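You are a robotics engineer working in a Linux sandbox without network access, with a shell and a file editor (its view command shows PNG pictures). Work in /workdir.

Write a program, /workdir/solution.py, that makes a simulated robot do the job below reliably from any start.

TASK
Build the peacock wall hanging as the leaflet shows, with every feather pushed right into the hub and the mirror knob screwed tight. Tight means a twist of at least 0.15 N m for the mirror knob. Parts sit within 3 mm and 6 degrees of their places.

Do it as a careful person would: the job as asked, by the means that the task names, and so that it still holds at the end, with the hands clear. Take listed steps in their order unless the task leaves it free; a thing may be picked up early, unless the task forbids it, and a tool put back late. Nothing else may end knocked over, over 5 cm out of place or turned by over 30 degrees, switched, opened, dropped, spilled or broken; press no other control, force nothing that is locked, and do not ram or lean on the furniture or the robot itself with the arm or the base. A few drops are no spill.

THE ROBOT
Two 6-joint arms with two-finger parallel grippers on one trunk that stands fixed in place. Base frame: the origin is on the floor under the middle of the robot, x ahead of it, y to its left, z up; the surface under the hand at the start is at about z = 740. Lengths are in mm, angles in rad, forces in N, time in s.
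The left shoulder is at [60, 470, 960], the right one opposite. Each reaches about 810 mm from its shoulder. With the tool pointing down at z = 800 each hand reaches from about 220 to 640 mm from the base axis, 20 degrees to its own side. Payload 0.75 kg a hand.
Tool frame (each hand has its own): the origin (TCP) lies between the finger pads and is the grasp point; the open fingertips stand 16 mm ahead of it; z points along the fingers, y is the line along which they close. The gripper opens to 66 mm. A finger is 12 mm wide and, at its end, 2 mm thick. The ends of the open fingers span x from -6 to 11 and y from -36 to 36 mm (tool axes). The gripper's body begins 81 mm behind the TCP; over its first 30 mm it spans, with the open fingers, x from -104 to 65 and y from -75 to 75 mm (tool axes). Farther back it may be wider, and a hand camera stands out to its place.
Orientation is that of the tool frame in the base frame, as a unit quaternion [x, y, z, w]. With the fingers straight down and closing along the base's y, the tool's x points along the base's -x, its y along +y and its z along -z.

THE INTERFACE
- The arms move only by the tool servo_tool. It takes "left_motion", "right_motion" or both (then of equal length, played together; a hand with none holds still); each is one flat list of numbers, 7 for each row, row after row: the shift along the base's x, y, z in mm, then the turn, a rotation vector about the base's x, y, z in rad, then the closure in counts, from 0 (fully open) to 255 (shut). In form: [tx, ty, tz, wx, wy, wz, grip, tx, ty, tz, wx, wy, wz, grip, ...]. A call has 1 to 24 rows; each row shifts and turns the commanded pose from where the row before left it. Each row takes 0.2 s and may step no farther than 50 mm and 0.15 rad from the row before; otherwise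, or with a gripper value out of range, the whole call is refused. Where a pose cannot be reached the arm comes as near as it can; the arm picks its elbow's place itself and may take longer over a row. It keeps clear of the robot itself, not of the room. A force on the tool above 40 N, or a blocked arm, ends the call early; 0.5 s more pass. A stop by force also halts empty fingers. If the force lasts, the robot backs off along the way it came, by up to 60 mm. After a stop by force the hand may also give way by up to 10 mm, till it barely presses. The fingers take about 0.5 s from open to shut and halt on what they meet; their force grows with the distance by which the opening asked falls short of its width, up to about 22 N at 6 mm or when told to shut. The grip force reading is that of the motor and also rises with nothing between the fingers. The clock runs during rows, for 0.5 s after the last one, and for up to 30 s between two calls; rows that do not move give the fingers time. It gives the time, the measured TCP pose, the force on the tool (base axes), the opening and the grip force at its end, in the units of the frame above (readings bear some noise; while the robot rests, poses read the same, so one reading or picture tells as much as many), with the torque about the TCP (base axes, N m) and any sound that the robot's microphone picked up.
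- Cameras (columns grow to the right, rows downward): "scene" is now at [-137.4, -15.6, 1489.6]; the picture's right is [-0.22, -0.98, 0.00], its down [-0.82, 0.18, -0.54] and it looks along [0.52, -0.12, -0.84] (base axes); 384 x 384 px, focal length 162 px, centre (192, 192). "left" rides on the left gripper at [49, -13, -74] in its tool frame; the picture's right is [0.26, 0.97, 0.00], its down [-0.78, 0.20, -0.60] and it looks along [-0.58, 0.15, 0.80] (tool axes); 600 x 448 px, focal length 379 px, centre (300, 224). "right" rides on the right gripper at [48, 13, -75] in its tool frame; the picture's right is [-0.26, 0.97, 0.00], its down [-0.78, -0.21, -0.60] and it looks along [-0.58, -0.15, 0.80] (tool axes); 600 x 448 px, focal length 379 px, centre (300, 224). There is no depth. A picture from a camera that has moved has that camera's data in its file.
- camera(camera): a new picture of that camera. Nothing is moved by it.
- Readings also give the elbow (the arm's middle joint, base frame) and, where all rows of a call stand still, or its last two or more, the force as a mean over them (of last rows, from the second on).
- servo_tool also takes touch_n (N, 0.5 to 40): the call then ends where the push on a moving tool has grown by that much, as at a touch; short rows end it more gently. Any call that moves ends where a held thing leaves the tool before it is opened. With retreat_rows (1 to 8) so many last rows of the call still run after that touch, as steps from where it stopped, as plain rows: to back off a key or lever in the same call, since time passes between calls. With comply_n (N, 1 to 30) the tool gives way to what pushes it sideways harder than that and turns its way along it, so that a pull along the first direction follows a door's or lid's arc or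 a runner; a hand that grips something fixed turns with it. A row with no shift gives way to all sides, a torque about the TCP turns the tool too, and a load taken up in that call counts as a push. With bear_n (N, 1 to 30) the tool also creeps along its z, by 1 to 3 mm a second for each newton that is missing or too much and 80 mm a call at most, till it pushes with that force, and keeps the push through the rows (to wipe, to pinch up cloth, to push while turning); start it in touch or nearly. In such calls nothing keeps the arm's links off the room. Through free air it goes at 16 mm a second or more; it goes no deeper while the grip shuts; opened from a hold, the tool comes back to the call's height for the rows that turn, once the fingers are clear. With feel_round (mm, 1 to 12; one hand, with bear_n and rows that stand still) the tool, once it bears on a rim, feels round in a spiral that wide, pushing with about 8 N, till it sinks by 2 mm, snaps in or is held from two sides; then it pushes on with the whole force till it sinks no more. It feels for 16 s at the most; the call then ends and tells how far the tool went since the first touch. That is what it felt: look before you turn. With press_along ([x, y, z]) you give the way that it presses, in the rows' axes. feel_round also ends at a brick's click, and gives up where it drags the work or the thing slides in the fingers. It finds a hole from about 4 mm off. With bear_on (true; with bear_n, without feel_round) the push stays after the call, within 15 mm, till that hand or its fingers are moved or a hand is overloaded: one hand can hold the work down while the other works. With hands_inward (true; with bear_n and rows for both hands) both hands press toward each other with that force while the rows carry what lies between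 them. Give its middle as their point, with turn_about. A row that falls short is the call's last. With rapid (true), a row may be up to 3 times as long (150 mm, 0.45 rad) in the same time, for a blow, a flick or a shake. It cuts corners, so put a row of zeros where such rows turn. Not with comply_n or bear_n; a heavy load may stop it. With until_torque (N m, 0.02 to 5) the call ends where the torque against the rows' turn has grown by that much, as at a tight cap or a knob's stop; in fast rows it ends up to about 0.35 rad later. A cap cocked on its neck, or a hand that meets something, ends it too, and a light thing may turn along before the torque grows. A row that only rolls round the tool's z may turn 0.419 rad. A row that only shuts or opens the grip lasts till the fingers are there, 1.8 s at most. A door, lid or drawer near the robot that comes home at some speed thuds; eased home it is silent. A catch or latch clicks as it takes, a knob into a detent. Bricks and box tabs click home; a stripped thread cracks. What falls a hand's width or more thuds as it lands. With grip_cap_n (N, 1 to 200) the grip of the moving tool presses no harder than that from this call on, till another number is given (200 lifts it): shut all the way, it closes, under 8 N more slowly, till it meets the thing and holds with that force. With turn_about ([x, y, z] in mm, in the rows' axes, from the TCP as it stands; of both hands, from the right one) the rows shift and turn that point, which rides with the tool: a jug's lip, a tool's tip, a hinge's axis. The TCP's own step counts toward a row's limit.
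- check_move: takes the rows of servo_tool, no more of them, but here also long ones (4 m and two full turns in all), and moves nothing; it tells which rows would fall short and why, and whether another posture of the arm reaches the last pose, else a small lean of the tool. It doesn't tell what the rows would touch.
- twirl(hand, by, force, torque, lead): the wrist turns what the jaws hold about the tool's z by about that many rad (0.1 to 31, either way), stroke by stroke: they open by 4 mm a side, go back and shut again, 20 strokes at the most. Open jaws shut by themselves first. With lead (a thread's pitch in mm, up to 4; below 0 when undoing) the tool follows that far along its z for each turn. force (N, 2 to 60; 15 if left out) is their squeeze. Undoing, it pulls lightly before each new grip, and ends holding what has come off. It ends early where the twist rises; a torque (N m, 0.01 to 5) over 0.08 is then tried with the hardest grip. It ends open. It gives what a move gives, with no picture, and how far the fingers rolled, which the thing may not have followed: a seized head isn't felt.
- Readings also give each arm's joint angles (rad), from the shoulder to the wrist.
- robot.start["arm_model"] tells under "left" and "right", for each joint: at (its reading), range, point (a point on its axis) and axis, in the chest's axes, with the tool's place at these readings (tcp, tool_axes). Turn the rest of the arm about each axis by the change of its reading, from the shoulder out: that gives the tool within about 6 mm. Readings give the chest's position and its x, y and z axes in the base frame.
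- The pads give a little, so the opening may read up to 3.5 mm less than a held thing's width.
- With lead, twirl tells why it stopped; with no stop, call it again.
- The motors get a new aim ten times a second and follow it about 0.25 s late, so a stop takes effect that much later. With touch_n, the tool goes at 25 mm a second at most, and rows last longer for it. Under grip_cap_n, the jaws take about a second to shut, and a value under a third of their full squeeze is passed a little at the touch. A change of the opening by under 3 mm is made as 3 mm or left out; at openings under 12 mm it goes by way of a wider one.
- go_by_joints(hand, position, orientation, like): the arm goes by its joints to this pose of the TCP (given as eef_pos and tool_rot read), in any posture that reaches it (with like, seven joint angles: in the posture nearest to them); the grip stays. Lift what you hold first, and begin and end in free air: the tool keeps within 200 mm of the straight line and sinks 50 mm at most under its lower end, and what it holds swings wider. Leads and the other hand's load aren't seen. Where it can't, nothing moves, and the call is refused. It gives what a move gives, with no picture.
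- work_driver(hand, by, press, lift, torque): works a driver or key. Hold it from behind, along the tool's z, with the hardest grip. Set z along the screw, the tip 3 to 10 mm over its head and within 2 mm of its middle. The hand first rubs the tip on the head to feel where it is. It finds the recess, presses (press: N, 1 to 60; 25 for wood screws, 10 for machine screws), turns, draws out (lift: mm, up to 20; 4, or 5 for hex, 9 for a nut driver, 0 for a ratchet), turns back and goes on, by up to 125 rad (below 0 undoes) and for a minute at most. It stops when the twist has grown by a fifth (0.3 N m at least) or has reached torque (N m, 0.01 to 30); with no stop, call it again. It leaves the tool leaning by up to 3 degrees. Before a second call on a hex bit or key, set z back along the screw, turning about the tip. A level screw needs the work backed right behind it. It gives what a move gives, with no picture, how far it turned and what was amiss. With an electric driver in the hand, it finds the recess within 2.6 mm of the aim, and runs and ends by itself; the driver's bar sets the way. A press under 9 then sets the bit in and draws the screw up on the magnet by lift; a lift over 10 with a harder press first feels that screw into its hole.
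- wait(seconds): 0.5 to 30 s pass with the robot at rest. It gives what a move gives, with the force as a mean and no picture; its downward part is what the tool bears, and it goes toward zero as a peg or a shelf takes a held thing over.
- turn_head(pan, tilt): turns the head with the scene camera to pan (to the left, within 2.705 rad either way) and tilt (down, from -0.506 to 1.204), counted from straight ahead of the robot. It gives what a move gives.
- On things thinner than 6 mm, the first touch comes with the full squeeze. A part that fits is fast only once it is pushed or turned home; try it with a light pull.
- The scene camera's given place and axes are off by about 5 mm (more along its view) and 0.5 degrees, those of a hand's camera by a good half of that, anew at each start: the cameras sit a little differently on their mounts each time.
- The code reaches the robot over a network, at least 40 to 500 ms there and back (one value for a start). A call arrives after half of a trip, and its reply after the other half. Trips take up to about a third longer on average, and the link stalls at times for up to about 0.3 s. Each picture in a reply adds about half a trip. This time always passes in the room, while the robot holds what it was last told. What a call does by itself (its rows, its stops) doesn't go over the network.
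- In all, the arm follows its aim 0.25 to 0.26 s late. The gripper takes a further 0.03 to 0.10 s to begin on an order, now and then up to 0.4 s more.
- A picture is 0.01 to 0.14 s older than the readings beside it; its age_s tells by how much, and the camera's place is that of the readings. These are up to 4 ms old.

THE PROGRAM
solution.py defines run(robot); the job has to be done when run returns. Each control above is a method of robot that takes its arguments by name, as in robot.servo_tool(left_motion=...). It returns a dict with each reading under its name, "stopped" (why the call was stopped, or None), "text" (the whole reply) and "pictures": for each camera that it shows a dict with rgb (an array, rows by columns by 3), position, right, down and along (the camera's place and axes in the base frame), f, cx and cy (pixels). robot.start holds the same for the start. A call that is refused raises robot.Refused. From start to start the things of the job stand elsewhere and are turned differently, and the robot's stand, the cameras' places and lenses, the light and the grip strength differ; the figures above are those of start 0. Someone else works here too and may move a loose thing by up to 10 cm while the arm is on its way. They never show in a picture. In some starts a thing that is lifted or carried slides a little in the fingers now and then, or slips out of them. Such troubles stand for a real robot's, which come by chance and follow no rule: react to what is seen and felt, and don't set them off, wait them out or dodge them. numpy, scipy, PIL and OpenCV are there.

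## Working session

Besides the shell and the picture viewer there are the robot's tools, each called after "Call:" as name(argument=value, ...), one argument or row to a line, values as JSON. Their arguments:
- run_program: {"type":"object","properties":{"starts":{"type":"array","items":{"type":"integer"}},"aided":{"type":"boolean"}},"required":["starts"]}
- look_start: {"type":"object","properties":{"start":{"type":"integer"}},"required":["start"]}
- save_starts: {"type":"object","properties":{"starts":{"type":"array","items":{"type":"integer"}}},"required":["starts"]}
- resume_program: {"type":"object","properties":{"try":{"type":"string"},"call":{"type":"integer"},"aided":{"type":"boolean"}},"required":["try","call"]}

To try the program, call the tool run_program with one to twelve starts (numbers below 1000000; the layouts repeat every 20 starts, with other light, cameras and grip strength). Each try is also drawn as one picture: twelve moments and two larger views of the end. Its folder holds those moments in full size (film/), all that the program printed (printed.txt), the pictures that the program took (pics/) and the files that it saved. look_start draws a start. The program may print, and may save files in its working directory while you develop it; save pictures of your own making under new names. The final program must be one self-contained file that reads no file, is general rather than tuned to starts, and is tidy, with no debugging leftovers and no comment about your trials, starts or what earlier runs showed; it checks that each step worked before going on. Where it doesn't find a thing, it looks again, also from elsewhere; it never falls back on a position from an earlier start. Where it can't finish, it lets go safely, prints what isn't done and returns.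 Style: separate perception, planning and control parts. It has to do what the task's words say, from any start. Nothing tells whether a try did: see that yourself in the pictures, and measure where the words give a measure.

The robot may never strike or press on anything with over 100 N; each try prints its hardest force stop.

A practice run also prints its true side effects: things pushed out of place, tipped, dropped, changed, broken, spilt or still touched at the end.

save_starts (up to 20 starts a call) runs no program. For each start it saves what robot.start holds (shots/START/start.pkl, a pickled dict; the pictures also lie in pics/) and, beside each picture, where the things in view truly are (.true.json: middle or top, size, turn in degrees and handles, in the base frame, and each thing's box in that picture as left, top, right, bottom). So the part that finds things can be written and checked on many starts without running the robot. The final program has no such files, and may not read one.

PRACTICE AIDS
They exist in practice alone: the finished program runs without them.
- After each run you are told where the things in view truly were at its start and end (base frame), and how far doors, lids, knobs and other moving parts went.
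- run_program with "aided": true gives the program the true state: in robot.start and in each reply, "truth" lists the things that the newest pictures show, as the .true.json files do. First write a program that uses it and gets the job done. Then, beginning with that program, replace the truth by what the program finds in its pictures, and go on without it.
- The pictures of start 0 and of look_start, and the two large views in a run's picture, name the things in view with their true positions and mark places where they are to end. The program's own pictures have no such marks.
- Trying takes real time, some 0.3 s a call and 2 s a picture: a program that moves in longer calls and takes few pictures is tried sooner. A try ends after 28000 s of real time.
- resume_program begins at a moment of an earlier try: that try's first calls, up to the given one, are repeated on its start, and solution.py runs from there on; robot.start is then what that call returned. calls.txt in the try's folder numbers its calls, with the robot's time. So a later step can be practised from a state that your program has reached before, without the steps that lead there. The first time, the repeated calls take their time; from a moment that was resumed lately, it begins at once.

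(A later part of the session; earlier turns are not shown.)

Call:
run_program(
  starts=[4412,4413,4414,4415,4416,4417,4418,4419,5506,5510,5503,5508],
  aided=true,
)

```text
start 4412: the program ran to its end; ended at 1568 s after 812 calls; force stops 0; side effects: none; picture: runs/062_start4412/film.png
truly, at the start (base frame, mm): peacock board middle [510.0, -46.0, 766.0], turned -169.0 degrees; long feather middle [364.0, 259.0, 750.0], turned -86.0 degrees; short feather middle [410.0, -251.0, 750.0], turned 164.0 degrees; long feather middle [422.0, 263.0, 750.0], turned -86.0 degrees; short feather middle [395.0, -316.0, 750.0], turned 158.0 degrees; long feather middle [480.0, 267.0, 750.0], turned -86.0 degrees; short feather middle [406.0, -385.0, 750.0], turned -5.0 degrees; long feather middle [537.0, 271.0, 750.0], turned -86.0 degrees; short feather middle [401.0, -440.0, 750.0], turned -5.0 degrees; long feather middle [736.0, 340.0, 745.0], turned -136.0 degrees; peacock wing middle [477.0, -317.0, 750.0], turned -4.0 degrees; peacock wing middle [602.0, -361.0, 750.0], turned -171.0 degrees; peacock body middle [578.0, -439.0, 750.0], turned -95.0 degrees; mirror knob middle [476.0, -429.0, 752.0], turned -95.0 degrees; long feather tray middle [480.0, 267.0, 746.0], turned -86.0 degrees; peacock piece tray middle [508.0, -365.0, 746.0], turned -95.0 degrees
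truly, at the end (base frame, mm): peacock board middle [404.0, -41.0, 766.0], turned -134.0 degrees; long feather middle [442.0, 39.0, 755.0], turned 35.0 degrees; short feather middle [434.0, 8.0, 755.0], turned 17.0 degrees; long feather middle [326.0, -81.0, 755.0], turned -122.0 degrees; short feather middle [357.0, -72.0, 755.0], turned -104.0 degrees; long feather middle [433.0, -70.0, 755.0], turned -45.0 degrees; short feather middle [401.0, -67.0, 755.0], turned -62.0 degrees; long feather middle [457.0, -17.0, 755.0], turned -6.0 degrees; long feather middle [381.0, -95.0, 755.0], turned -84.0 degrees; peacock wing middle [382.0, 24.0, 770.0], turned -134.0 degrees; peacock wing middle [338.0, -20.0, 770.0], turned -135.0 degrees; peacock body middle [382.0, -21.0, 780.0], turned -134.0 degrees; mirror knob middle [364.0, -1.0, 792.0], turned -39.0 degrees; peacock piece tray middle [508.0, -365.0, 746.0], turned -95.0 degrees; long feather tray middle [480.0, 267.0, 746.0], turned -86.0 degrees
 533/171 the knob is not where it was
 812/197 The peacock is built, and its knob is tight.
{'alias 187 244': 1, 'approach': 2, 'press long feather': 1, 'alias 0 8': 1, 'refit body': 1} moves 26 [812, 197] real 2496 cpu 74

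start 4413: the program ran to its end; ended at 3828 s after 1801 calls; force stops 0; side effects: none; picture: runs/062_start4413/film.png
truly, at the start (base frame, mm): peacock board middle [379.0, -107.0, 766.0], turned -166.0 degrees; long feather middle [259.0, 271.0, 750.0], turned -98.0 degrees; long feather middle [317.0, 264.0, 750.0], turned -98.0 degrees; short feather middle [292.0, -383.0, 750.0], turned 2.0 degrees; long feather middle [374.0, 256.0, 750.0], turned -98.0 degrees; short feather middle [294.0, -439.0, 750.0], turned 2.0 degrees; long feather middle [432.0, 248.0, 750.0], turned -98.0 degrees; long feather middle [489.0, 241.0, 750.0], turned -98.0 degrees; peacock wing middle [407.0, -320.0, 750.0], turned 2.0 degrees; peacock wing middle [480.0, -405.0, 750.0], turned -74.0 degrees; peacock body middle [472.0, -472.0, 750.0], turned -88.0 degrees; mirror knob middle [369.0, -475.0, 752.0], turned -88.0 degrees; peacock piece tray middle [393.0, -408.0, 746.0], turned -88.0 degrees; long feather tray middle [374.0, 256.0, 746.0], turned -98.0 degrees; peacock leaflet middle [739.0, -51.0, 873.0], turned -88.0 degrees
truly, at the end (base frame, mm): peacock board middle [372.0, -100.0, 766.0], turned -170.0 degrees; long feather middle [430.0, -109.0, 755.0], turned -38.0 degrees; long feather middle [322.0, -132.0, 755.0], turned -118.0 degrees; long feather middle [282.0, -87.0, 755.0], turned -159.0 degrees; long feather middle [379.0, -141.0, 755.0], turned -80.0 degrees; peacock wing middle [390.0, 234.0, 750.0], turned -2.0 degrees; peacock wing middle [315.0, 64.0, 745.0], turned 5.0 degrees; peacock body middle [472.0, -472.0, 750.0], turned -88.0 degrees; mirror knob middle [369.0, -474.0, 752.0], turned -88.0 degrees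; long feather tray middle [377.0, 254.0, 746.0], turned -97.0 degrees; peacock piece tray middle [393.0, -408.0, 746.0], turned -88.0 degrees
1007/273 the fingers did not get round the left wing
1390/373 the fingers did not get round the left wing
1409/379 the fingers missed the left wing
1529/414 a pose is out of reach
1801/479 too many calls
{'enter short feather': 1, 'press long feather': 1, 'alias 0 7': 1, 'alias 0 1': 1, 'refit long feather': 4, 'alias 42 46': 1, 'alias 28 61': 1, 'refit short feather': 2} moves 64 [1801, 479] real 3449 cpu 321

start 4414: the program ran to its end; ended at 1332 s after 772 calls; force stops 0; side effects: none; picture: runs/062_start4414/film.png
truly, at the start (base frame, mm): peacock board middle [374.0, -42.0, 766.0], turned 27.0 degrees; long feather middle [282.0, 349.0, 750.0], turned -96.0 degrees; short feather middle [273.0, -267.0, 750.0], turned -1.0 degrees; long feather middle [339.0, 343.0, 750.0], turned -96.0 degrees; short feather middle [272.0, -323.0, 750.0], turned -1.0 degrees; long feather middle [397.0, 337.0, 750.0], turned -96.0 degrees; short feather middle [271.0, -379.0, 750.0], turned -1.0 degrees; long feather middle [455.0, 331.0, 750.0], turned -96.0 degrees; short feather middle [270.0, -435.0, 750.0], turned -1.0 degrees; long feather middle [512.0, 325.0, 750.0], turned -96.0 degrees; peacock wing middle [370.0, -265.0, 750.0], turned -62.0 degrees; peacock wing middle [471.0, -308.0, 750.0], turned -91.0 degrees; peacock body middle [447.0, -422.0, 750.0], turned -91.0 degrees; mirror knob middle [344.0, -418.0, 752.0], turned -91.0 degrees; peacock piece tray middle [372.0, -353.0, 746.0], turned -91.0 degrees; long feather tray middle [397.0, 337.0, 746.0], turned -96.0 degrees
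truly, at the end (base frame, mm): peacock board middle [360.0, 7.0, 766.0], turned 24.0 degrees; long feather middle [401.0, 47.0, 755.0], turned 74.0 degrees; short feather middle [373.0, 29.0, 755.0], turned 94.0 degrees; long feather middle [301.0, 4.0, 755.0], turned 154.0 degrees; short feather middle [314.0, -28.0, 755.0], turned 175.0 degrees; long feather middle [344.0, 44.0, 755.0], turned 113.0 degrees; short feather middle [334.0, 12.0, 755.0], turned 133.0 degrees; long feather middle [448.0, 14.0, 755.0], turned 35.0 degrees; short feather middle [416.0, 17.0, 755.0], turned 52.0 degrees; long feather middle [295.0, -54.0, 755.0], turned -166.0 degrees; peacock wing middle [356.0, -62.0, 770.0], turned 24.0 degrees; peacock wing middle [413.0, -37.0, 770.0], turned 24.0 degrees; peacock body middle [373.0, -20.0, 780.0], turned 24.0 degrees; mirror knob middle [383.0, -45.0, 792.0], turned -92.0 degrees; peacock piece tray middle [372.0, -353.0, 746.0], turned -91.0 degrees; long feather tray middle [397.0, 337.0, 746.0], turned -96.0 degrees
 772/193 The peacock is built, and its knob is tight.
{'alias 0 3': 1, 'enter long feather': 5, 'refit short feather': 1, 'refit long feather': 3} moves 22 [772, 193] real 2163 cpu 69

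start 4415: the program ran to its end; ended at 1260 s after 749 calls; force stops 0; side effects: none; picture: runs/062_start4415/film.png
truly, at the start (base frame, mm): peacock board middle [456.0, 67.0, 766.0], turned -90.0 degrees; long feather middle [346.0, 400.0, 750.0], turned -91.0 degrees; short feather middle [381.0, -195.0, 750.0], turned 29.0 degrees; long feather middle [404.0, 399.0, 750.0], turned -91.0 degrees; short feather middle [397.0, -244.0, 750.0], turned 2.0 degrees; long feather middle [462.0, 397.0, 750.0], turned -91.0 degrees; short feather middle [399.0, -300.0, 750.0], turned 2.0 degrees; long feather middle [520.0, 396.0, 750.0], turned -91.0 degrees; short feather middle [400.0, -356.0, 750.0], turned 2.0 degrees; long feather middle [687.0, 409.0, 745.0], turned -85.0 degrees; peacock wing middle [478.0, -218.0, 750.0], turned 29.0 degrees; peacock wing middle [562.0, -178.0, 750.0], turned 70.0 degrees; peacock body middle [576.0, -335.0, 750.0], turned -88.0 degrees; long feather tray middle [462.0, 397.0, 746.0], turned -91.0 degrees
truly, at the end (base frame, mm): peacock board middle [358.0, 39.0, 766.0], turned -92.0 degrees; long feather middle [377.0, -16.0, 755.0], turned -42.0 degrees; short feather middle [374.0, 60.0, 755.0], turned 18.0 degrees; long feather middle [398.0, 38.0, 755.0], turned -1.0 degrees; short feather middle [347.0, 95.0, 755.0], turned 58.0 degrees; long feather middle [381.0, 94.0, 755.0], turned 38.0 degrees; short feather middle [373.0, 17.0, 755.0], turned -21.0 degrees; long feather middle [332.0, 124.0, 755.0], turned 77.0 degrees; short feather middle [344.0, -15.0, 755.0], turned -60.0 degrees; long feather middle [326.0, -43.0, 755.0], turned -81.0 degrees; peacock wing middle [297.0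, 73.0, 770.0], turned -92.0 degrees; peacock wing middle [296.0, 10.0, 770.0], turned -92.0 degrees; peacock body middle [328.0, 39.0, 780.0], turned -92.0 degrees; mirror knob middle [301.0, 41.0, 792.0], turned -90.0 degrees; long feather tray middle [462.0, 397.0, 746.0], turned -91.0 degrees; peacock piece tray middle [498.0, -270.0, 746.0], turned -88.0 degrees
  52/023 the board is not where it was
 749/185 The peacock is built, and its knob is tight.
{'approach': 3, 'enter short feather': 1, 'alias 0 1': 1, 'refit long feather': 2} moves 23 [749, 185] real 2118 cpu 72

start 4416: the program ran to its end; ended at 1602 s after 946 calls; force stops 0; side effects: none; picture: runs/062_start4416/film.png
truly, at the start (base frame, mm): peacock board middle [504.0, 96.0, 766.0], turned 170.0 degrees; long feather middle [379.0, 388.0, 750.0], turned -90.0 degrees; short feather middle [395.0, -175.0, 750.0], turned 3.0 degrees; long feather middle [437.0, 388.0, 750.0], turned -90.0 degrees; short feather middle [398.0, -231.0, 750.0], turned 3.0 degrees; long feather middle [495.0, 388.0, 750.0], turned -90.0 degrees; short feather middle [401.0, -287.0, 750.0], turned 3.0 degrees; long feather middle [553.0, 387.0, 750.0], turned -90.0 degrees; short feather middle [405.0, -343.0, 750.0], turned 3.0 degrees; long feather middle [704.0, 462.0, 745.0], turned -130.0 degrees; peacock wing middle [513.0, -243.0, 750.0], turned 122.0 degrees; peacock wing middle [596.0, -201.0, 750.0], turned -87.0 degrees; peacock body middle [580.0, -316.0, 750.0], turned -87.0 degrees; long feather tray middle [495.0, 388.0, 746.0], turned -90.0 degrees; peacock piece tray middle [500.0, -253.0, 746.0], turned -87.0 degrees
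truly, at the end (base frame, mm): peacock board middle [359.0, 19.0, 766.0], turned 175.0 degrees; long feather middle [277.0, 56.0, 755.0], turned -175.0 degrees; short feather middle [415.0, 27.0, 755.0], turned -34.0 degrees; long feather middle [354.0, -22.0, 755.0], turned -96.0 degrees; short feather middle [336.0, 5.0, 755.0], turned -114.0 degrees; long feather middle [303.0, 3.0, 755.0], turned -134.0 degrees; short feather middle [379.0, 1.0, 755.0], turned -77.0 degrees; long feather middle [444.0, 41.0, 755.0], turned -15.0 degrees; short feather middle [305.0, 36.0, 755.0], turned -154.0 degrees; long feather middle [413.0, -7.0, 755.0], turned -54.0 degrees; peacock wing middle [395.0, 77.0, 770.0], turned 175.0 degrees; peacock wing middle [333.0, 83.0, 770.0], turned 175.0 degrees; peacock body middle [360.0, 49.0, 780.0], turned 175.0 degrees; mirror knob middle [364.0, 76.0, 792.0], turned -101.0 degrees; long feather tray middle [495.0, 388.0, 746.0], turned -90.0 degrees; peacock piece tray middle [500.0, -253.0, 746.0], turned -87.0 degrees
 285/092 the fingers did not get round the long feather
 463/139 the left wing does not go in
 946/233 The peacock is built, and its knob is tight.
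{'alias 0 1': 1, 'approach': 2, 'refit long feather': 3, 'enter left wing': 5, 'press left wing': 2, 'refit short feather': 3, 'refit body': 1} moves 30 [946, 233] real 2569 cpu 103

start 4417: the program ran to its end; ended at 1195 s after 733 calls; force stops 0; side effects: none; picture: runs/062_start4417/film.png
truly, at the start (base frame, mm): peacock board middle [416.0, 78.0, 766.0], turned -88.0 degrees; long feather middle [337.0, 431.0, 750.0], turned -104.0 degrees; short feather middle [363.0, -169.0, 750.0], turned 0.0 degrees; long feather middle [393.0, 417.0, 750.0], turned -104.0 degrees; short feather middle [363.0, -225.0, 750.0], turned 0.0 degrees; long feather middle [449.0, 404.0, 750.0], turned -104.0 degrees; short feather middle [364.0, -281.0, 750.0], turned 0.0 degrees; long feather middle [506.0, 390.0, 750.0], turned -104.0 degrees; short feather middle [364.0, -337.0, 750.0], turned 0.0 degrees; long feather middle [579.0, 427.0, 750.0], turned -80.0 degrees; peacock wing middle [454.0, -200.0, 750.0], turned -176.0 degrees; peacock wing middle [539.0, -220.0, 750.0], turned 45.0 degrees; peacock body middle [541.0, -319.0, 750.0], turned -90.0 degrees; mirror knob middle [438.0, -319.0, 752.0], turned -90.0 degrees; peacock piece tray middle [464.0, -253.0, 746.0], turned -90.0 degrees; long feather tray middle [449.0, 404.0, 746.0], turned -104.0 degrees
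truly, at the end (base frame, mm): peacock board middle [321.0, 52.0, 766.0], turned -86.0 degrees; long feather middle [361.0, 54.0, 755.0], turned 3.0 degrees; short feather middle [335.0, 76.0, 755.0], turned 25.0 degrees; long feather middle [285.0, 134.0, 755.0], turned 84.0 degrees; short feather middle [304.0, 107.0, 755.0], turned 66.0 degrees; long feather middle [337.0, 107.0, 755.0], turned 43.0 degrees; short feather middle [339.0, 30.0, 755.0], turned -17.0 degrees; long feather middle [347.0, -1.0, 755.0], turned -35.0 degrees; short feather middle [312.0, -4.0, 755.0], turned -56.0 degrees; long feather middle [297.0, -33.0, 755.0], turned -75.0 degrees; peacock wing middle [257.0, 79.0, 770.0], turned -86.0 degrees; peacock wing middle [262.0, 16.0, 770.0], turned -86.0 degrees; peacock body middle [291.0, 49.0, 780.0], turned -86.0 degrees; mirror knob middle [264.0, 48.0, 792.0], turned -93.0 degrees; long feather tray middle [449.0, 404.0, 746.0], turned -104.0 degrees; peacock piece tray middle [464.0, -253.0, 746.0], turned -90.0 degrees
 733/176 The peacock is built, and its knob is tight.
{'press long feather': 1, 'alias 0 2': 1, 'approach': 2, 'refit short feather': 1, 'refit long feather': 1} moves 21 [733, 176] real 2026 cpu 64

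start 4418: the program ran to its end; ended at 1281 s after 684 calls; force stops 0; side effects: none; picture: runs/062_start4418/film.png
truly, at the start (base frame, mm): peacock board middle [472.0, -3.0, 766.0], turned -94.0 degrees; long feather middle [371.0, 335.0, 750.0], turned -87.0 degrees; short feather middle [396.0, -218.0, 750.0], turned -1.0 degrees; long feather middle [429.0, 338.0, 750.0], turned -87.0 degrees; short feather middle [395.0, -274.0, 750.0], turned -1.0 degrees; long feather middle [487.0, 340.0, 750.0], turned -87.0 degrees; short feather middle [394.0, -330.0, 750.0], turned -1.0 degrees; long feather middle [545.0, 343.0, 750.0], turned -87.0 degrees; short feather middle [393.0, -386.0, 750.0], turned -1.0 degrees; long feather middle [698.0, 412.0, 745.0], turned -101.0 degrees; peacock wing middle [503.0, -218.0, 750.0], turned -14.0 degrees; peacock wing middle [594.0, -258.0, 750.0], turned -91.0 degrees; peacock body middle [570.0, -372.0, 750.0], turned -91.0 degrees; mirror knob middle [467.0, -369.0, 752.0], turned -91.0 degrees; long feather tray middle [487.0, 340.0, 746.0], turned -87.0 degrees; peacock piece tray middle [494.0, -303.0, 746.0], turned -91.0 degrees
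truly, at the end (base frame, mm): peacock board middle [373.0, 49.0, 766.0], turned -92.0 degrees; long feather middle [396.0, 103.0, 755.0], turned 38.0 degrees; short feather middle [362.0, 105.0, 755.0], turned 57.0 degrees; long feather middle [391.0, -6.0, 755.0], turned -42.0 degrees; short feather middle [387.0, 27.0, 755.0], turned -21.0 degrees; long feather middle [346.0, 134.0, 755.0], turned 77.0 degrees; short feather middle [389.0, 70.0, 755.0], turned 18.0 degrees; long feather middle [413.0, 48.0, 755.0], turned -2.0 degrees; short feather middle [359.0, -6.0, 755.0], turned -60.0 degrees; long feather middle [340.0, -33.0, 755.0], turned -82.0 degrees; peacock wing middle [312.0, 82.0, 770.0], turned -92.0 degrees; peacock wing middle [310.0, 20.0, 770.0], turned -92.0 degrees; peacock body middle [343.0, 49.0, 780.0], turned -92.0 degrees; mirror knob middle [316.0, 51.0, 792.0], turned -95.0 degrees; long feather tray middle [487.0, 340.0, 746.0], turned -87.0 degrees; peacock piece tray middle [494.0, -303.0, 746.0], turned -91.0 degrees
 391/121 the seat is out of reach with this grasp
 684/168 The peacock is built, and its knob is tight.
{'approach': 1, 'enter short feather': 1, 'alias 0 1': 1} moves 20 [684, 168] real 1992 cpu 53

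start 4419: the program ran to its end; ended at 1463 s after 867 calls; force stops 0; side effects: none; picture: runs/062_start4419/film.png
truly, at the start (base frame, mm): peacock board middle [496.0, -16.0, 766.0], turned -6.0 degrees; long feather middle [368.0, 312.0, 750.0], turned -87.0 degrees; short feather middle [381.0, -281.0, 750.0], turned 3.0 degrees; long feather middle [425.0, 315.0, 750.0], turned -87.0 degrees; short feather middle [383.0, -340.0, 750.0], turned 162.0 degrees; long feather middle [483.0, 318.0, 750.0], turned -87.0 degrees; short feather middle [387.0, -393.0, 750.0], turned 3.0 degrees; long feather middle [541.0, 322.0, 750.0], turned -87.0 degrees; short feather middle [391.0, -449.0, 750.0], turned 3.0 degrees; long feather middle [742.0, 288.0, 745.0], turned 136.0 degrees; peacock wing middle [494.0, -309.0, 750.0], turned -87.0 degrees; peacock wing middle [584.0, -255.0, 750.0], turned -162.0 degrees; peacock body middle [566.0, -422.0, 750.0], turned -87.0 degrees; long feather tray middle [483.0, 318.0, 746.0], turned -87.0 degrees; peacock piece tray middle [485.0, -359.0, 746.0], turned -87.0 degrees
truly, at the end (base frame, mm): peacock board middle [390.0, 7.0, 766.0], turned -10.0 degrees; long feather middle [302.0, -8.0, 755.0], turned 160.0 degrees; short feather middle [333.0, 4.0, 755.0], turned 140.0 degrees; long feather middle [448.0, 16.0, 755.0], turned 39.0 degrees; short feather middle [415.0, 18.0, 755.0], turned 58.0 degrees; long feather middle [398.0, 47.0, 755.0], turned 79.0 degrees; short feather middle [443.0, -16.0, 755.0], turned 19.0 degrees; long feather middle [340.0, 36.0, 755.0], turned 120.0 degrees; short feather middle [371.0, 26.0, 755.0], turned 99.0 degrees; long feather middle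 [467.0, -39.0, 755.0], turned -2.0 degrees; peacock wing middle [348.0, -48.0, 770.0], turned -11.0 degrees; peacock wing middle [409.0, -60.0, 770.0], turned -11.0 degrees; peacock body middle [386.0, -23.0, 780.0], turned -11.0 degrees; mirror knob middle [380.0, -49.0, 792.0], turned -94.0 degrees; peacock piece tray middle [476.0, -378.0, 746.0], turned -91.0 degrees; long feather tray middle [483.0, 318.0, 746.0], turned -87.0 degrees
  88/030 the short feather is not where it was
 480/151 the fingers missed the right wing
 867/211 The peacock is built, and its knob is tight.
{'refit long feather': 2, 'refit short feather': 2, 'approach': 2} moves 28 [867, 211] real 2277 cpu 98

start 5506: the program ran to its end; ended at 2855 s after 1503 calls; force stops 0; side effects: none; picture: runs/062_start5506/film.png
truly, at the start (base frame, mm): peacock board middle [502.0, 119.0, 766.0], turned -164.0 degrees; long feather middle [364.0, 491.0, 750.0], turned -98.0 degrees; short feather middle [403.0, -134.0, 750.0], turned -2.0 degrees; long feather middle [422.0, 483.0, 750.0], turned -98.0 degrees; short feather middle [401.0, -190.0, 750.0], turned -2.0 degrees; long feather middle [479.0, 475.0, 750.0], turned -98.0 degrees; short feather middle [398.0, -246.0, 750.0], turned -2.0 degrees; long feather middle [537.0, 467.0, 750.0], turned -98.0 degrees; short feather middle [396.0, -302.0, 750.0], turned -2.0 degrees; long feather middle [707.0, 431.0, 745.0], turned 45.0 degrees; peacock wing middle [490.0, -127.0, 750.0], turned -64.0 degrees; peacock wing middle [573.0, -210.0, 750.0], turned 80.0 degrees; peacock body middle [573.0, -292.0, 750.0], turned -92.0 degrees; peacock piece tray middle [500.0, -222.0, 746.0], turned -92.0 degrees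; long feather tray middle [479.0, 475.0, 746.0], turned -98.0 degrees
truly, at the end (base frame, mm): peacock board middle [413.0, 166.0, 766.0], turned -164.0 degrees; long feather middle [486.0, 218.0, 755.0], turned 6.0 degrees; short feather middle [438.0, 157.0, 755.0], turned -53.0 degrees; long feather middle [472.0, 162.0, 755.0], turned -32.0 degrees; short feather middle [396.0, 144.0, 755.0], turned -94.0 degrees; long feather middle [366.0, 132.0, 755.0], turned -114.0 degrees; short feather middle [462.0, 193.0, 755.0], turned -14.0 degrees; long feather middle [424.0, 127.0, 755.0], turned -74.0 degrees; short feather middle [355.0, 163.0, 755.0], turned -135.0 degrees; long feather middle [324.0, 171.0, 755.0], turned -154.0 degrees; peacock wing middle [425.0, 234.0, 770.0], turned -164.0 degrees; peacock wing middle [365.0, 216.0, 770.0], turned -164.0 degrees; peacock body middle [403.0, 195.0, 780.0], turned -164.0 degrees; mirror knob middle [397.0, 220.0, 792.0], turned 91.0 degrees; long feather tray middle [479.0, 475.0, 746.0], turned -98.0 degrees; peacock piece tray middle [500.0, -222.0, 746.0], turned -92.0 degrees
 290/095 stopped in row 11 (left hand): the held thing left the tool; the c
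 364/115 stopped in row 4 (left hand): the held thing left the tool; the co
 781/246 the board does not show
 795/251 the board does not show
 809/256 the board does not show
 823/261 the board does not show
 837/266 the board does not show
 853/272 the board does not show
 864/275 the fingers did not get round the short feather
 876/280 the board does not show
 890/285 the board does not show
 904/290 the board does not show
 918/295 the board does not show
 932/300 the board does not show
 946/305 the board does not show
 974/314 the board does not show
1503/421 The peacock is built, and its knob is tight.
{'approach': 7, 'press short feather': 2, 'enter long feather': 1, 'refit short feather': 18, 'refit long feather': 7, 'alias 5 8': 1, 'alias 6 8': 1, 'alias 29 30': 1} moves 65 [1503, 421] real 3767 cpu 288

start 5510: the program ran to its end; ended at 1474 s after 825 calls; force stops 0; side effects: none; picture: runs/062_start5510/film.png
truly, at the start (base frame, mm): peacock board middle [421.0, -4.0, 766.0], turned 162.0 degrees; long feather middle [299.0, 315.0, 750.0], turned -87.0 degrees; short feather middle [329.0, -242.0, 750.0], turned 167.0 degrees; long feather middle [357.0, 318.0, 750.0], turned -87.0 degrees; short feather middle [341.0, -320.0, 750.0], turned -3.0 degrees; long feather middle [415.0, 321.0, 750.0], turned -87.0 degrees; short feather middle [338.0, -375.0, 750.0], turned -3.0 degrees; long feather middle [472.0, 324.0, 750.0], turned -87.0 degrees; short feather middle [336.0, -431.0, 750.0], turned -3.0 degrees; long feather middle [671.0, 310.0, 745.0], turned -130.0 degrees; peacock wing middle [434.0, -290.0, 750.0], turned -73.0 degrees; peacock wing middle [527.0, -267.0, 750.0], turned 23.0 degrees; peacock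 body middle [513.0, -422.0, 750.0], turned -93.0 degrees; mirror knob middle [411.0, -417.0, 752.0], turned -93.0 degrees; peacock piece tray middle [439.0, -352.0, 746.0], turned -93.0 degrees; long feather tray middle [415.0, 321.0, 746.0], turned -87.0 degrees
truly, at the end (base frame, mm): peacock board middle [349.0, 28.0, 766.0], turned 163.0 degrees; long feather middle [278.0, 81.0, 755.0], turned 173.0 degrees; short feather middle [406.0, 24.0, 755.0], turned -47.0 degrees; long feather middle [438.0, 32.0, 755.0], turned -27.0 degrees; short feather middle [366.0, 7.0, 755.0], turned -86.0 degrees; long feather middle [337.0, -10.0, 755.0], turned -107.0 degrees; short feather middle [324.0, 18.0, 755.0], turned -124.0 degrees; long feather middle [291.0, 24.0, 755.0], turned -146.0 degrees; short feather middle [300.0, 55.0, 755.0], turned -165.0 degrees; long feather middle [395.0, -7.0, 755.0], turned -67.0 degrees; peacock wing middle [397.0, 78.0, 770.0], turned 164.0 degrees; peacock wing middle [337.0, 96.0, 770.0], turned 163.0 degrees; peacock body middle [357.0, 57.0, 780.0], turned 164.0 degrees; mirror knob middle [366.0, 82.0, 791.0], turned -97.0 degrees; peacock piece tray middle [439.0, -352.0, 746.0], turned -93.0 degrees; long feather tray middle [414.0, 321.0, 746.0], turned -87.0 degrees
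 220/074 stopped in row 8 (left hand): the held thing left the tool; the co
 455/138 the left wing does not go in
 825/195 The peacock is built, and its knob is tight.
{'alias 0 2': 1, 'enter left wing': 5, 'press right wing': 1} moves 19 [825, 195] real 2547 cpu 71

start 5503: the program ran to its end; ended at 1219 s after 720 calls; force stops 0; side effects: none; picture: runs/062_start5503/film.png
truly, at the start (base frame, mm): peacock board middle [481.0, 7.0, 766.0], turned 5.0 degrees; long feather middle [369.0, 314.0, 750.0], turned -82.0 degrees; short feather middle [400.0, -266.0, 750.0], turned 0.0 degrees; long feather middle [427.0, 322.0, 750.0], turned -82.0 degrees; short feather middle [400.0, -322.0, 750.0], turned 0.0 degrees; long feather middle [484.0, 330.0, 750.0], turned -82.0 degrees; short feather middle [400.0, -378.0, 750.0], turned 0.0 degrees; long feather middle [542.0, 338.0, 750.0], turned -82.0 degrees; short feather middle [400.0, -434.0, 750.0], turned 0.0 degrees; long feather middle [599.0, 346.0, 750.0], turned -82.0 degrees; peacock wing middle [487.0, -268.0, 750.0], turned -176.0 degrees; peacock wing middle [599.0, -303.0, 750.0], turned -90.0 degrees; peacock body middle [577.0, -417.0, 750.0], turned -90.0 degrees; mirror knob middle [474.0, -416.0, 752.0], turned -90.0 degrees; long feather tray middle [484.0, 330.0, 746.0], turned -82.0 degrees; peacock piece tray middle [500.0, -350.0, 746.0], turned -90.0 degrees
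truly, at the end (base frame, mm): peacock board middle [384.0, 68.0, 766.0], turned 1.0 degrees; long feather middle [300.0, 38.0, 755.0], turned 169.0 degrees; short feather middle [439.0, 56.0, 755.0], turned 32.0 degrees; long feather middle [328.0, 89.0, 755.0], turned 130.0 degrees; short feather middle [361.0, 83.0, 755.0], turned 112.0 degrees; long feather middle [383.0, 109.0, 755.0], turned 90.0 degrees; short feather middle [329.0, 55.0, 755.0], turned 149.0 degrees; long feather middle [438.0, 89.0, 755.0], turned 50.0 degrees; short feather middle [405.0, 84.0, 755.0], turned 70.0 degrees; long feather middle [467.0, 40.0, 755.0], turned 11.0 degrees; peacock wing middle [353.0, 6.0, 770.0], turned -1.0 degrees; peacock wing middle [415.0, 7.0, 770.0], turned 1.0 degrees; peacock body middle [385.0, 38.0, 780.0], turned 1.0 degrees; mirror knob middle [384.0, 11.0, 792.0], turned -87.0 degrees; long feather tray middle [484.0, 330.0, 746.0], turned -82.0 degrees; peacock piece tray middle [500.0, -350.0, 746.0], turned -90.0 degrees
 169/056 the long feather is not where it was
 406/132 the body is not where it was
 720/177 The peacock is built, and its knob is tight.
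{'approach': 1, 'refit short feather': 2, 'press short feather': 1} moves 22 [720, 177] real 2072 cpu 74

start 5508: the program ran to its end; ended at 1566 s after 956 calls; force stops 0; side effects: none; picture: runs/062_start5508/film.png
truly, at the start (base frame, mm): peacock board middle [437.0, 41.0, 766.0], turned -160.0 degrees; long feather middle [328.0, 379.0, 750.0], turned -99.0 degrees; short feather middle [327.0, -179.0, 750.0], turned 1.0 degrees; long feather middle [385.0, 371.0, 750.0], turned -99.0 degrees; short feather middle [328.0, -235.0, 750.0], turned 1.0 degrees; long feather middle [443.0, 362.0, 750.0], turned -99.0 degrees; short feather middle [329.0, -291.0, 750.0], turned 1.0 degrees; long feather middle [500.0, 353.0, 750.0], turned -99.0 degrees; short feather middle [330.0, -347.0, 750.0], turned 1.0 degrees; long feather middle [557.0, 345.0, 750.0], turned -99.0 degrees; peacock wing middle [426.0, -177.0, 750.0], turned -76.0 degrees; peacock wing middle [527.0, -213.0, 750.0], turned -89.0 degrees; peacock body middle [506.0, -327.0, 750.0], turned -89.0 degrees; mirror knob middle [404.0, -328.0, 752.0], turned -89.0 degrees; peacock piece tray middle [428.0, -261.0, 746.0], turned -89.0 degrees; long feather tray middle [443.0, 362.0, 746.0], turned -99.0 degrees
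truly, at the end (base frame, mm): peacock board middle [373.0, 64.0, 766.0], turned -157.0 degrees; long feather middle [284.0, 58.0, 755.0], turned -146.0 degrees; short feather middle [360.0, 41.0, 755.0], turned -84.0 degrees; long feather middle [430.0, 67.0, 755.0], turned -28.0 degrees; short feather middle [318.0, 54.0, 755.0], turned -124.0 degrees; long feather middle [439.0, 125.0, 755.0], turned 12.0 degrees; short feather middle [418.0, 98.0, 755.0], turned -7.0 degrees; long feather middle [388.0, 28.0, 755.0], turned -67.0 degrees; short feather middle [398.0, 59.0, 755.0], turned -48.0 degrees; long feather middle [332.0, 24.0, 755.0], turned -105.0 degrees; peacock wing middle [377.0, 134.0, 770.0], turned -156.0 degrees; peacock wing middle [320.0, 109.0, 770.0], turned -157.0 degrees; peacock body middle [360.0, 92.0, 780.0], turned -157.0 degrees; mirror knob middle [350.0, 117.0, 792.0], turned -84.0 degrees; long feather tray middle [443.0, 362.0, 746.0], turned -99.0 degrees; peacock piece tray middle [428.0, -261.0, 746.0], turned -89.0 degrees
 180/058 stopped in row 4 (left hand): the held thing left the tool; the co
 412/122 the left wing does not go in
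 542/151 the left wing does not go in
 956/226 The peacock is built, and its knob is tight.
{'alias 0 1': 2, 'enter left wing': 10, 'refit long feather': 2, 'refit short feather': 2} moves 24 [956, 226] real 2642 cpu 84
```

```bash
cd /workdir; python3 dev/ver.py $(ls runs | grep ^062); grep -E "MOVE|PRINT|RETRY|EXAMINED|dragged" runs/062_start4413/log.txt | cut -c1-190 | head -130
```

```text
062_start4412 tilt 0 seen 13 missing [] max 2.1 mm 2 deg
062_start4413 tilt 0 seen 12 missing [12] max 416.7 mm 175 deg
062_start4414 tilt 0 seen 13 missing [] max 1.2 mm 2 deg
062_start4415 tilt 0 seen 13 missing [] max 1.5 mm 2 deg
062_start4416 tilt 0 seen 13 missing [] max 1.9 mm 2 deg
062_start4417 tilt 0 seen 13 missing [] max 2.1 mm 2 deg
062_start4418 tilt 0 seen 13 missing [] max 1.0 mm 2 deg
062_start4419 tilt 0 seen 13 missing [] max 1.7 mm 2 deg
062_start5503 tilt 0 seen 13 missing [] max 2.1 mm 2 deg
062_start5506 tilt 0 seen 13 missing [] max 1.4 mm 2 deg
062_start5508 tilt 0 seen 13 missing [] max 1.4 mm 3 deg
062_start5510 tilt 0 seen 13 missing [] max 2.0 mm 3 deg
  30/013 MOVE right board [361.5 -61.2 750.3 | -0.0 -0.0 -165.9] w6 lean(0 0) cost 0.0 [361.5 -41.2 750.3 | -0.0 -0.0 -165.9] 
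  44/016   dragged [366.4 -41.1 750.2 | -0.0 -0.0 -166.1]
  44/016 MOVE right short feather [256.4 -381.5 744.9 | 0.0 0.0 1.9] w24 lean(0 -0) cost 0.0 seat 2 
  68/024 MOVE right short feather [335.3 -344.2 745.5 | 0.0 0.0 150.8] w24 lean(0 -0) cost 0.0 seat 0 
  91/032 MOVE right short feather [258.0 -439.3 745.2 | 0.0 0.0 2.3] w24 lean(-0 -0) cost 0.5 seat 1 
 114/040 MOVE right short feather [259.6 -495.6 745.2 | 0.0 0.0 2.0] w24 lean(0 -0) cost 0.5 seat 3 
 133/046 RETRY enter short feather
 148/051 MOVE left long feather [375.1 309.6 744.7 | -0.0 -0.0 -97.3] w30 lean(10 -0) cost 1.1 seat 4 
 173/059 MOVE left long feather [259.6 325.4 745.4 | -0.0 -0.0 -97.3] w30 lean(0 -6) cost 5.0 [205.6 86.5 740.0 | 0.0 0.0 -30.0] 
 191/063 MOVE right long feather [206.9 85.7 740.0 | 0.0 0.0 -29.7] w30 lean(0 -0) cost 0.0 seat 7 
 211/070 RETRY press long feather
 218/072 MOVE left long feather [490.7 294.6 744.6 | -0.0 -0.0 -97.4] w30 lean(0 -0) cost 4.0 [205.6 3.5 740.0 | 0.0 0.0 30.0] 
 237/076 MOVE right long feather [205.5 3.9 740.0 | 0.0 0.0 30.2] w30 lean(0 -0) cost 0.0 seat 6 
 263/084 MOVE left long feather [316.6 317.6 745.6 | -0.0 -0.0 -97.0] w30 lean(0 -0) cost 4.0 [205.6 86.5 740.0 | 0.0 0.0 -30.0] 
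 282/088 MOVE right long feather [205.9 87.6 740.0 | 0.0 0.0 -30.0] w30 lean(0 -0) cost 0.0 seat 5 
 310/097 MOVE left long feather [431.9 303.6 744.7 | -0.0 -0.0 -97.7] w30 lean(0 -0) cost 7.3 [265.6 33.5 740.0 | 0.0 0.0 30.0] 
 329/101 MOVE right long feather [264.9 33.9 740.0 | 0.0 0.0 29.9] w30 lean(20 -0) cost 3.3 seat 8 
 343/105 RETRY alias 0 7
 345/106 RETRY alias 0 1
 359/111 MOVE right right wing [483.9 -368.9 744.6 | 0.0 0.0 -73.2] w40 lean(0 0) cost 0.0 seat 9 
 383/119 MOVE right left wing [430.7 -300.3 745.3 | 0.0 0.0 2.1] w40 lean(0 -0) cost 0.0 seat 10 
 432/138   EXAMINED left wing area 567 tilt 178 [388.2 -39.2 778.8 | 150.7 -94.6 1.3] 3.0 766.0
 432/138 MOVE left left wing [388.2 -39.2 778.8 | 150.7 -94.6 1.3] w40 lean(25 34) cost 6.9 [433.0 197.0 745.0 | 0.0 0.0 0.0] TUMBLED
 453/141   EXAMINED left wing area 1797 tilt 180 [413.4 202.8 755.2 | 129.3 124.9 -0.1] 0.0 745.0
 460/144   EXAMINED left wing area 1844 tilt 179 [412.7 203.1 755.6 | -127.4 -126.6 -0.5] 0.0 745.0
 460/144 MOVE left left wing [412.7 203.1 755.6 | -127.4 -126.6 -0.5] w40 lean(-23 -31) cost 6.1 [433.0 197.0 745.0 | 0.0 0.0 0.0] TUMBLED
 482/147   EXAMINED left wing area 1573 tilt 179 [413.6 243.6 756.7 | -135.1 -118.7 -2.0] 2.0 745.0
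 489/150   EXAMINED left wing area 1878 tilt 180 [413.2 244.7 755.6 | -134.1 -119.7 -0.3] 0.0 745.0
 489/150 MOVE left left wing [413.2 244.7 755.6 | -134.1 -119.7 -0.3] w40 lean(-23 -31) cost 6.1 [433.0 227.0 745.0 | 0.0 0.0 0.0] TUMBLED
 511/153   EXAMINED left wing area 1577 tilt 179 [422.7 267.3 756.4 | 146.9 103.5 1.1] 1.0 746.0
 518/156   EXAMINED left wing area 1896 tilt 179 [422.6 268.0 755.1 | -146.0 -104.3 0.1] 0.0 745.0
 518/156 MOVE left left wing [422.6 268.0 755.1 | -146.0 -104.3 0.1] w40 lean(-23 -31) cost 6.2 [433.0 257.0 745.0 | 0.0 0.0 0.0] TUMBLED
 540/159   EXAMINED left wing area 1590 tilt 179 [413.3 304.7 755.8 | -132.4 -121.1 -0.2] 0.0 745.0
 547/162   EXAMINED left wing area 1892 tilt 180 [413.8 304.0 755.3 | 133.6 120.3 -0.2] 0.0 745.0
 547/162 MOVE left left wing [413.8 304.0 755.3 | 133.6 120.3 -0.2] w40 lean(-23 -31) cost 6.2 [433.0 287.0 745.0 | 0.0 0.0 0.0] TUMBLED
 569/165   EXAMINED left wing area 1859 tilt 179 [418.0 331.3 756.4 | -141.2 -111.1 -1.5] 1.0 745.0
 576/168   EXAMINED left wing area 1896 tilt 180 [417.1 331.7 754.9 | 140.0 112.7 -0.1] 0.0 745.0
 576/168 MOVE left left wing [417.1 331.7 754.9 | 140.0 112.7 -0.1] w40 lean(-23 -31) cost 6.1 [433.0 317.0 745.0 | 0.0 0.0 0.0] TUMBLED
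 597/171   EXAMINED left wing area 1904 tilt 180 [409.7 363.5 755.4 | -126.9 -127.6 0.2] 0.0 745.0
 604/174   EXAMINED left wing area 1883 tilt 179 [409.8 364.0 755.1 | -126.1 -127.7 -0.6] 1.0 745.0
 604/174 MOVE left left wing [409.8 364.0 755.1 | -126.1 -127.7 -0.6] w40 lean(-23 -31) cost 6.1 [433.0 347.0 745.0 | 0.0 0.0 0.0] TUMBLED
 625/177   EXAMINED left wing area 1466 tilt 175 [398.5 389.0 762.1 | -118.7 -132.9 -6.9] 5.0 746.0
 632/180   EXAMINED left wing area 1513 tilt 176 [398.7 388.0 761.5 | -120.1 -132.2 -6.5] 5.0 746.0
 632/180 MOVE left left wing [398.7 388.0 761.5 | -120.1 -132.2 -6.5] w44 lean(-42 -12) cost 6.2 [403.0 347.0 745.0 | 0.0 0.0 0.0] TUMBLED
 654/183   EXAMINED left wing area 1747 tilt 1 [386.9 364.4 745.6 | -0.5 0.1 17.0] 1.0 746.0
 654/183 MOVE left left wing [386.9 364.4 745.0 | 0.0 0.0 17.0] w40 lean(0 -0) cost 0.0 seat 10 
 702/202   EXAMINED left wing area 801 tilt 178 [393.7 -44.1 776.7 | -149.6 98.7 3.0] 2.0 767.0
 702/202 MOVE left left wing [393.7 -44.1 776.7 | -149.6 98.7 3.0] w42 lean(37 25) cost 6.4 [433.0 197.0 745.0 | 0.0 0.0 0.0] TUMBLED
 725/205   EXAMINED left wing area 1735 tilt 180 [398.1 208.2 755.9 | 106.2 145.1 0.3] 0.0 746.0
 732/208   EXAMINED left wing area 1729 tilt 179 [395.9 208.4 755.6 | -101.8 -148.2 0.8] 1.0 746.0
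 732/208 MOVE left left wing [395.9 208.4 755.6 | -101.8 -148.2 0.8] w40 lean(-23 -31) cost 6.2 [433.0 197.0 745.0 | 0.0 0.0 0.0] TUMBLED
 754/211   EXAMINED left wing area 1604 tilt 180 [388.9 249.1 755.2 | -113.4 -139.6 0.4] 0.0 745.0
 761/214   EXAMINED left wing area 1787 tilt 180 [389.9 248.6 756.5 | -113.5 -139.5 0.2] 0.0 746.0
 761/214 MOVE left left wing [389.9 248.6 756.5 | -113.5 -139.5 0.2] w40 lean(-23 -31) cost 6.2 [403.0 227.0 745.0 | 0.0 0.0 0.0] TUMBLED
 783/217   EXAMINED left wing area 1671 tilt 179 [369.8 277.3 754.7 | -126.0 -127.2 1.5] 1.0 744.0
 790/220   EXAMINED left wing area 1795 tilt 180 [370.5 276.6 755.6 | 126.5 128.0 -0.5] 0.0 746.0
 790/220 MOVE left left wing [370.5 276.6 755.6 | 126.5 128.0 -0.5] w40 lean(-23 -31) cost 6.2 [373.0 257.0 745.0 | 0.0 0.0 0.0] TUMBLED
 811/223   EXAMINED left wing area 1611 tilt 179 [348.0 313.5 755.5 | 127.8 125.8 0.3] 0.0 745.0
 818/226   EXAMINED left wing area 1731 tilt 180 [348.0 313.2 755.5 | -128.9 -125.5 -0.5] 0.0 745.0
 818/226 MOVE left left wing [348.0 313.2 755.5 | -128.9 -125.5 -0.5] w40 lean(-23 -31) cost 6.1 [373.0 287.0 745.0 | 0.0 0.0 0.0] TUMBLED
 839/229   EXAMINED left wing area 1433 tilt 180 [357.8 341.2 755.3 | 138.8 114.0 -0.4] 0.0 745.0
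 846/232   EXAMINED left wing area 1856 tilt 179 [359.5 339.6 756.0 | 139.3 113.1 -0.4] 0.0 746.0
 846/232 MOVE left left wing [359.5 339.6 756.0 | 139.3 113.1 -0.4] w40 lean(-23 -31) cost 6.2 [373.0 317.0 745.0 | 0.0 0.0 0.0] TUMBLED
 866/235   EXAMINED left wing area 1546 tilt 179 [358.6 363.1 754.8 | -135.9 -118.0 1.2] 1.0 745.0
 873/238   EXAMINED left wing area 1832 tilt 180 [361.2 361.9 755.8 | 136.6 116.7 -0.2] 0.0 746.0
 873/238 MOVE left left wing [361.2 361.9 755.8 | 136.6 116.7 -0.2] w40 lean(-23 -31) cost 6.2 [373.0 347.0 745.0 | 0.0 0.0 0.0] TUMBLED
 895/241   EXAMINED left wing area 1294 tilt 179 [355.2 392.1 759.1 | -137.5 -114.7 -1.8] 1.0 748.0
 902/244   EXAMINED left wing area 1444 tilt 179 [354.4 390.0 760.8 | -137.5 -114.8 -1.6] 1.0 749.0
 902/244 MOVE left left wing [354.4 390.0 760.8 | -137.5 -114.8 -1.6] w44 lean(-44 -13) cost 6.4 [373.0 347.0 745.0 | 0.0 0.0 0.0] TUMBLED
 924/247   EXAMINED left wing area 1622 tilt 0 [354.0 367.1 744.4 | 0.2 0.4 20.9] 0.0 744.0
 924/247 MOVE left left wing [354.0 367.1 745.0 | 0.0 0.0 20.9] w40 lean(0 -0) cost 0.0 seat 10 
 975/267   EXAMINED right wing area 1048 tilt 2 [375.5 -32.6 765.2 | 0.2 -2.5 -168.3] 2.0 764.0
 981/270   EXAMINED left wing area 630 tilt 178 [396.2 -43.8 777.2 | 145.0 -104.4 1.5] 2.0 765.0
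 981/270 MOVE left right wing [375.5 -32.6 765.2 | 0.2 -2.5 -168.3] w42 lean(1 -1) cost 0.6 [312.5 24.2 740.0 | 0.0 0.0 120.0] TUMBLED
1002/273   EXAMINED right wing area 1610 tilt 2 [310.0 34.4 741.5 | -0.1 1.8 117.4] 2.0 740.0
1002/273 MOVE left left wing [396.2 -43.8 777.2 | 145.0 -104.4 1.5] w40 lean(25 34) cost 7.2 [433.0 197.0 745.0 | 0.0 0.0 0.0] TUMBLED
1007/273 PRINT Setback: the fingers did not get round the left wing
1021/279   EXAMINED left wing area 728 tilt 179 [396.1 -44.2 775.8 | 142.9 -108.2 1.4] 1.0 765.0
1021/279 MOVE left left wing [396.1 -44.2 775.8 | 142.9 -108.2 1.4] w42 lean(35 24) cost 8.2 [433.0 197.0 745.0 | 0.0 0.0 0.0] TUMBLED
1045/282   EXAMINED left wing area 1675 tilt 179 [415.5 205.3 754.4 | 109.2 142.4 -1.7] 1.0 745.0
1045/282 MOVE left left wing [415.5 205.3 754.4 | 109.2 142.4 -1.7] w40 lean(-22 -30) cost 6.3 [433.0 197.0 745.0 | 0.0 0.0 0.0] TUMBLED
1067/285   EXAMINED left wing area 907 tilt 88 [446.0 168.8 757.5 | 70.6 53.8 -16.3] 41.0 747.0
1074/288   EXAMINED left wing area 1009 tilt 90 [444.2 167.5 755.6 | 71.1 56.1 -17.0] 41.0 746.0
1074/288 MOVE left left wing [444.2 167.5 755.6 | 71.1 56.1 -17.0] w10 lean(49 -41) cost 1.4 [432.5 215.8 745.0 | 0.0 0.0 60.0] TUMBLED
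1094/291   EXAMINED left wing area 1565 tilt 1 [429.6 216.3 744.7 | -0.3 0.5 58.0] 1.0 745.0
1094/291 MOVE left right wing [310.0 34.4 740.0 | 0.0 0.0 117.4] w40 lean(0 0) cost 0.0 seat 9 
1124/300 MOVE left left wing [426.4 222.4 744.2 | 0.0 0.0 59.2] w40 lean(0 -0) cost 0.1 seat 10 
1177/320   EXAMINED right wing area 1083 tilt 1 [381.1 -33.6 765.4 | 0.3 -2.1 -170.7] 1.0 764.0
1183/323   EXAMINED left wing area 587 tilt 178 [400.7 -44.4 777.0 | 141.7 -109.4 -2.3] 1.0 766.0
1183/323 MOVE left right wing [381.1 -33.6 765.4 | 0.3 -2.1 -170.7] w42 lean(1 -1) cost 0.6 [312.5 24.2 740.0 | 0.0 0.0 120.0] TUMBLED
1208/326   EXAMINED right wing area 1626 tilt 1 [318.1 27.6 741.4 | 0.6 1.0 122.0] 1.0 741.0
1208/326 MOVE left left wing [400.7 -44.4 777.0 | 141.7 -109.4 -2.3] w42 lean(36 24) cost 7.6 [433.0 197.0 745.0 | 0.0 0.0 0.0] TUMBLED
1230/329   EXAMINED left wing area 1499 tilt 178 [414.8 198.4 757.7 | 88.4 155.8 -2.9] 2.0 748.0
1237/332   EXAMINED left wing area 1525 tilt 178 [414.2 198.7 757.7 | 88.5 155.8 -3.2] 3.0 748.0
1237/332 MOVE left left wing [414.2 198.7 757.7 | 88.5 155.8 -3.2] w40 lean(-22 -29) cost 5.9 [433.0 197.0 745.0 | 0.0 0.0 0.0] TUMBLED
1259/335   EXAMINED left wing area 1581 tilt 1 [451.0 165.1 745.7 | 0.9 -0.0 -32.9] 1.0 745.0
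1266/338   EXAMINED left wing area 1589 tilt 1 [451.6 165.1 745.9 | -0.7 -0.8 -31.0] 1.0 745.0
1266/338 MOVE left right wing [318.1 27.6 740.0 | 0.0 0.0 122.0] w40 lean(0 0) cost 0.0 seat 9 
1296/347 MOVE left left wing [447.5 167.9 744.4 | 0.0 0.0 -31.5] w40 lean(0 -0) cost 0.2 seat 10 
1332/357 RETRY refit long feather
1334/358 RETRY refit long feather
1353/367   EXAMINED right wing area 796 tilt 1 [387.2 -32.1 764.6 | -0.3 -1.4 -172.1] 1.0 764.0
1359/370   EXAMINED left wing area 772 tilt 177 [403.2 -44.5 776.5 | 135.1 -115.7 -2.9] 3.0 764.0
1359/370 MOVE left right wing [387.2 -32.1 764.6 | -0.3 -1.4 -172.1] w42 lean(0 -0) cost 0.6 [312.5 24.2 740.0 | 0.0 0.0 120.0] TUMBLED
1384/373   EXAMINED right wing area 1568 tilt 1 [321.9 29.1 742.2 | -1.2 0.7 123.1] 1.0 741.0
1384/373 MOVE right left wing [403.2 -44.5 776.5 | 135.1 -115.7 -2.9] w40 lean(-19 -25) cost 7.5 [534.5 -208.5 740.0 | 0.0 0.0 90.0] TUMBLED
1390/373 PRINT Setback: the fingers did not get round the left wing
1403/379   EXAMINED left wing area 547 tilt 165 [415.9 36.9 782.1 | -83.7 -142.3 4.9] 11.0 765.0
1403/379 MOVE left left wing [415.9 36.9 782.1 | -83.7 -142.3 4.9] w44 lean(-50 -14) cost 5.1 [433.0 197.0 745.0 | 0.0 0.0 0.0] TUMBLED
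1409/379 PRINT Setback: the fingers missed the left wing
1425/386   EXAMINED left wing area 1079 tilt 1 [381.1 -19.8 764.5 | -0.8 -0.6 -170.4] 1.0 764.0
1425/386 MOVE left left wing [381.1 -19.8 764.5 | -0.8 -0.6 -170.4] w42 lean(-1 -0) cost 0.6 [433.0 197.0 745.0 | 0.0 0.0 0.0] TUMBLED
1446/389   EXAMINED left wing area 1517 tilt 0 [438.3 200.9 746.4 | -0.3 -0.1 -0.3] 0.0 746.0
1446/389 MOVE right long feather [412.3 -56.2 750.8 | 0.0 0.0 -43.1] w30 lean(0 -0) cost 0.0 seat 7 
1463/394 MOVE right long feather [425.9 -28.7 751.1 | 0.0 0.0 -0.2] w30 lean(20 -0) cost 1.8 seat 8 
1479/399 RETRY refit long feather
1479/399 MOVE right board [388.9 -25.7 750.7 | -0.0 -0.0 -170.1] w6 lean(0 0) cost 0.0 [368.9 -55.7 750.7 | -0.0 -0.0 -170.1] 
1492/402   dragged [365.2 -58.8 750.6 | -0.0 -0.0 -170.6]
1492/402 MOVE right long feather [397.2 -65.1 750.7 | 0.0 0.0 3.2] w30 lean(10 -0) cost 1.2 seat 8 
1508/407 MOVE left right wing [321.9 29.1 740.0 | 0.0 0.0 123.1] w40 lean(0 0) cost 0.0 seat 9 
1523/411 RETRY alias 42 46
1525/412 RETRY alias 28 61
1529/414 PRINT Setback: a pose is out of reach
1549/421   EXAMINED right wing area 551 tilt 161 [341.0 -77.5 784.5 | 117.9 124.3 27.1] 14.0 767.0
1549/421 MOVE right right wing [341.0 -77.5 784.5 | 117.9 124.3 27.1] w40 lean(15 -37) cost 8.0 [343.0 -347.0 745.0 | 0.0 0.0 180.0] TUMBLED
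1571/424   EXAMINED right wing area 1222 tilt 2 [385.9 -303.5 747.6 | -0.8 3.2 -158.8] 2.0 747.0
1578/427   EXAMINED right wing area 1488 tilt 13 [386.4 -301.8 749.3 | 3.3 17.7 -157.2] 10.0 745.0
1578/427 MOVE right right wing [386.4 -301.8 749.3 | 3.3 17.7 -157.2] w42 lean(-2 2) cost 0.6 [354.5 -361.5 745.0 | 0.0 0.0 90.0] TUMBLED
1599/430   EXAMINED right wing area 1668 tilt 1 [359.0 -356.3 746.1 | 0.5 1.3 90.2] 1.0 745.0
1599/430 MOVE right right wing [359.0 -356.3 745.0 | 0.0 0.0 90.2] w40 lean(0 0) cost 0.0 seat 9 
```

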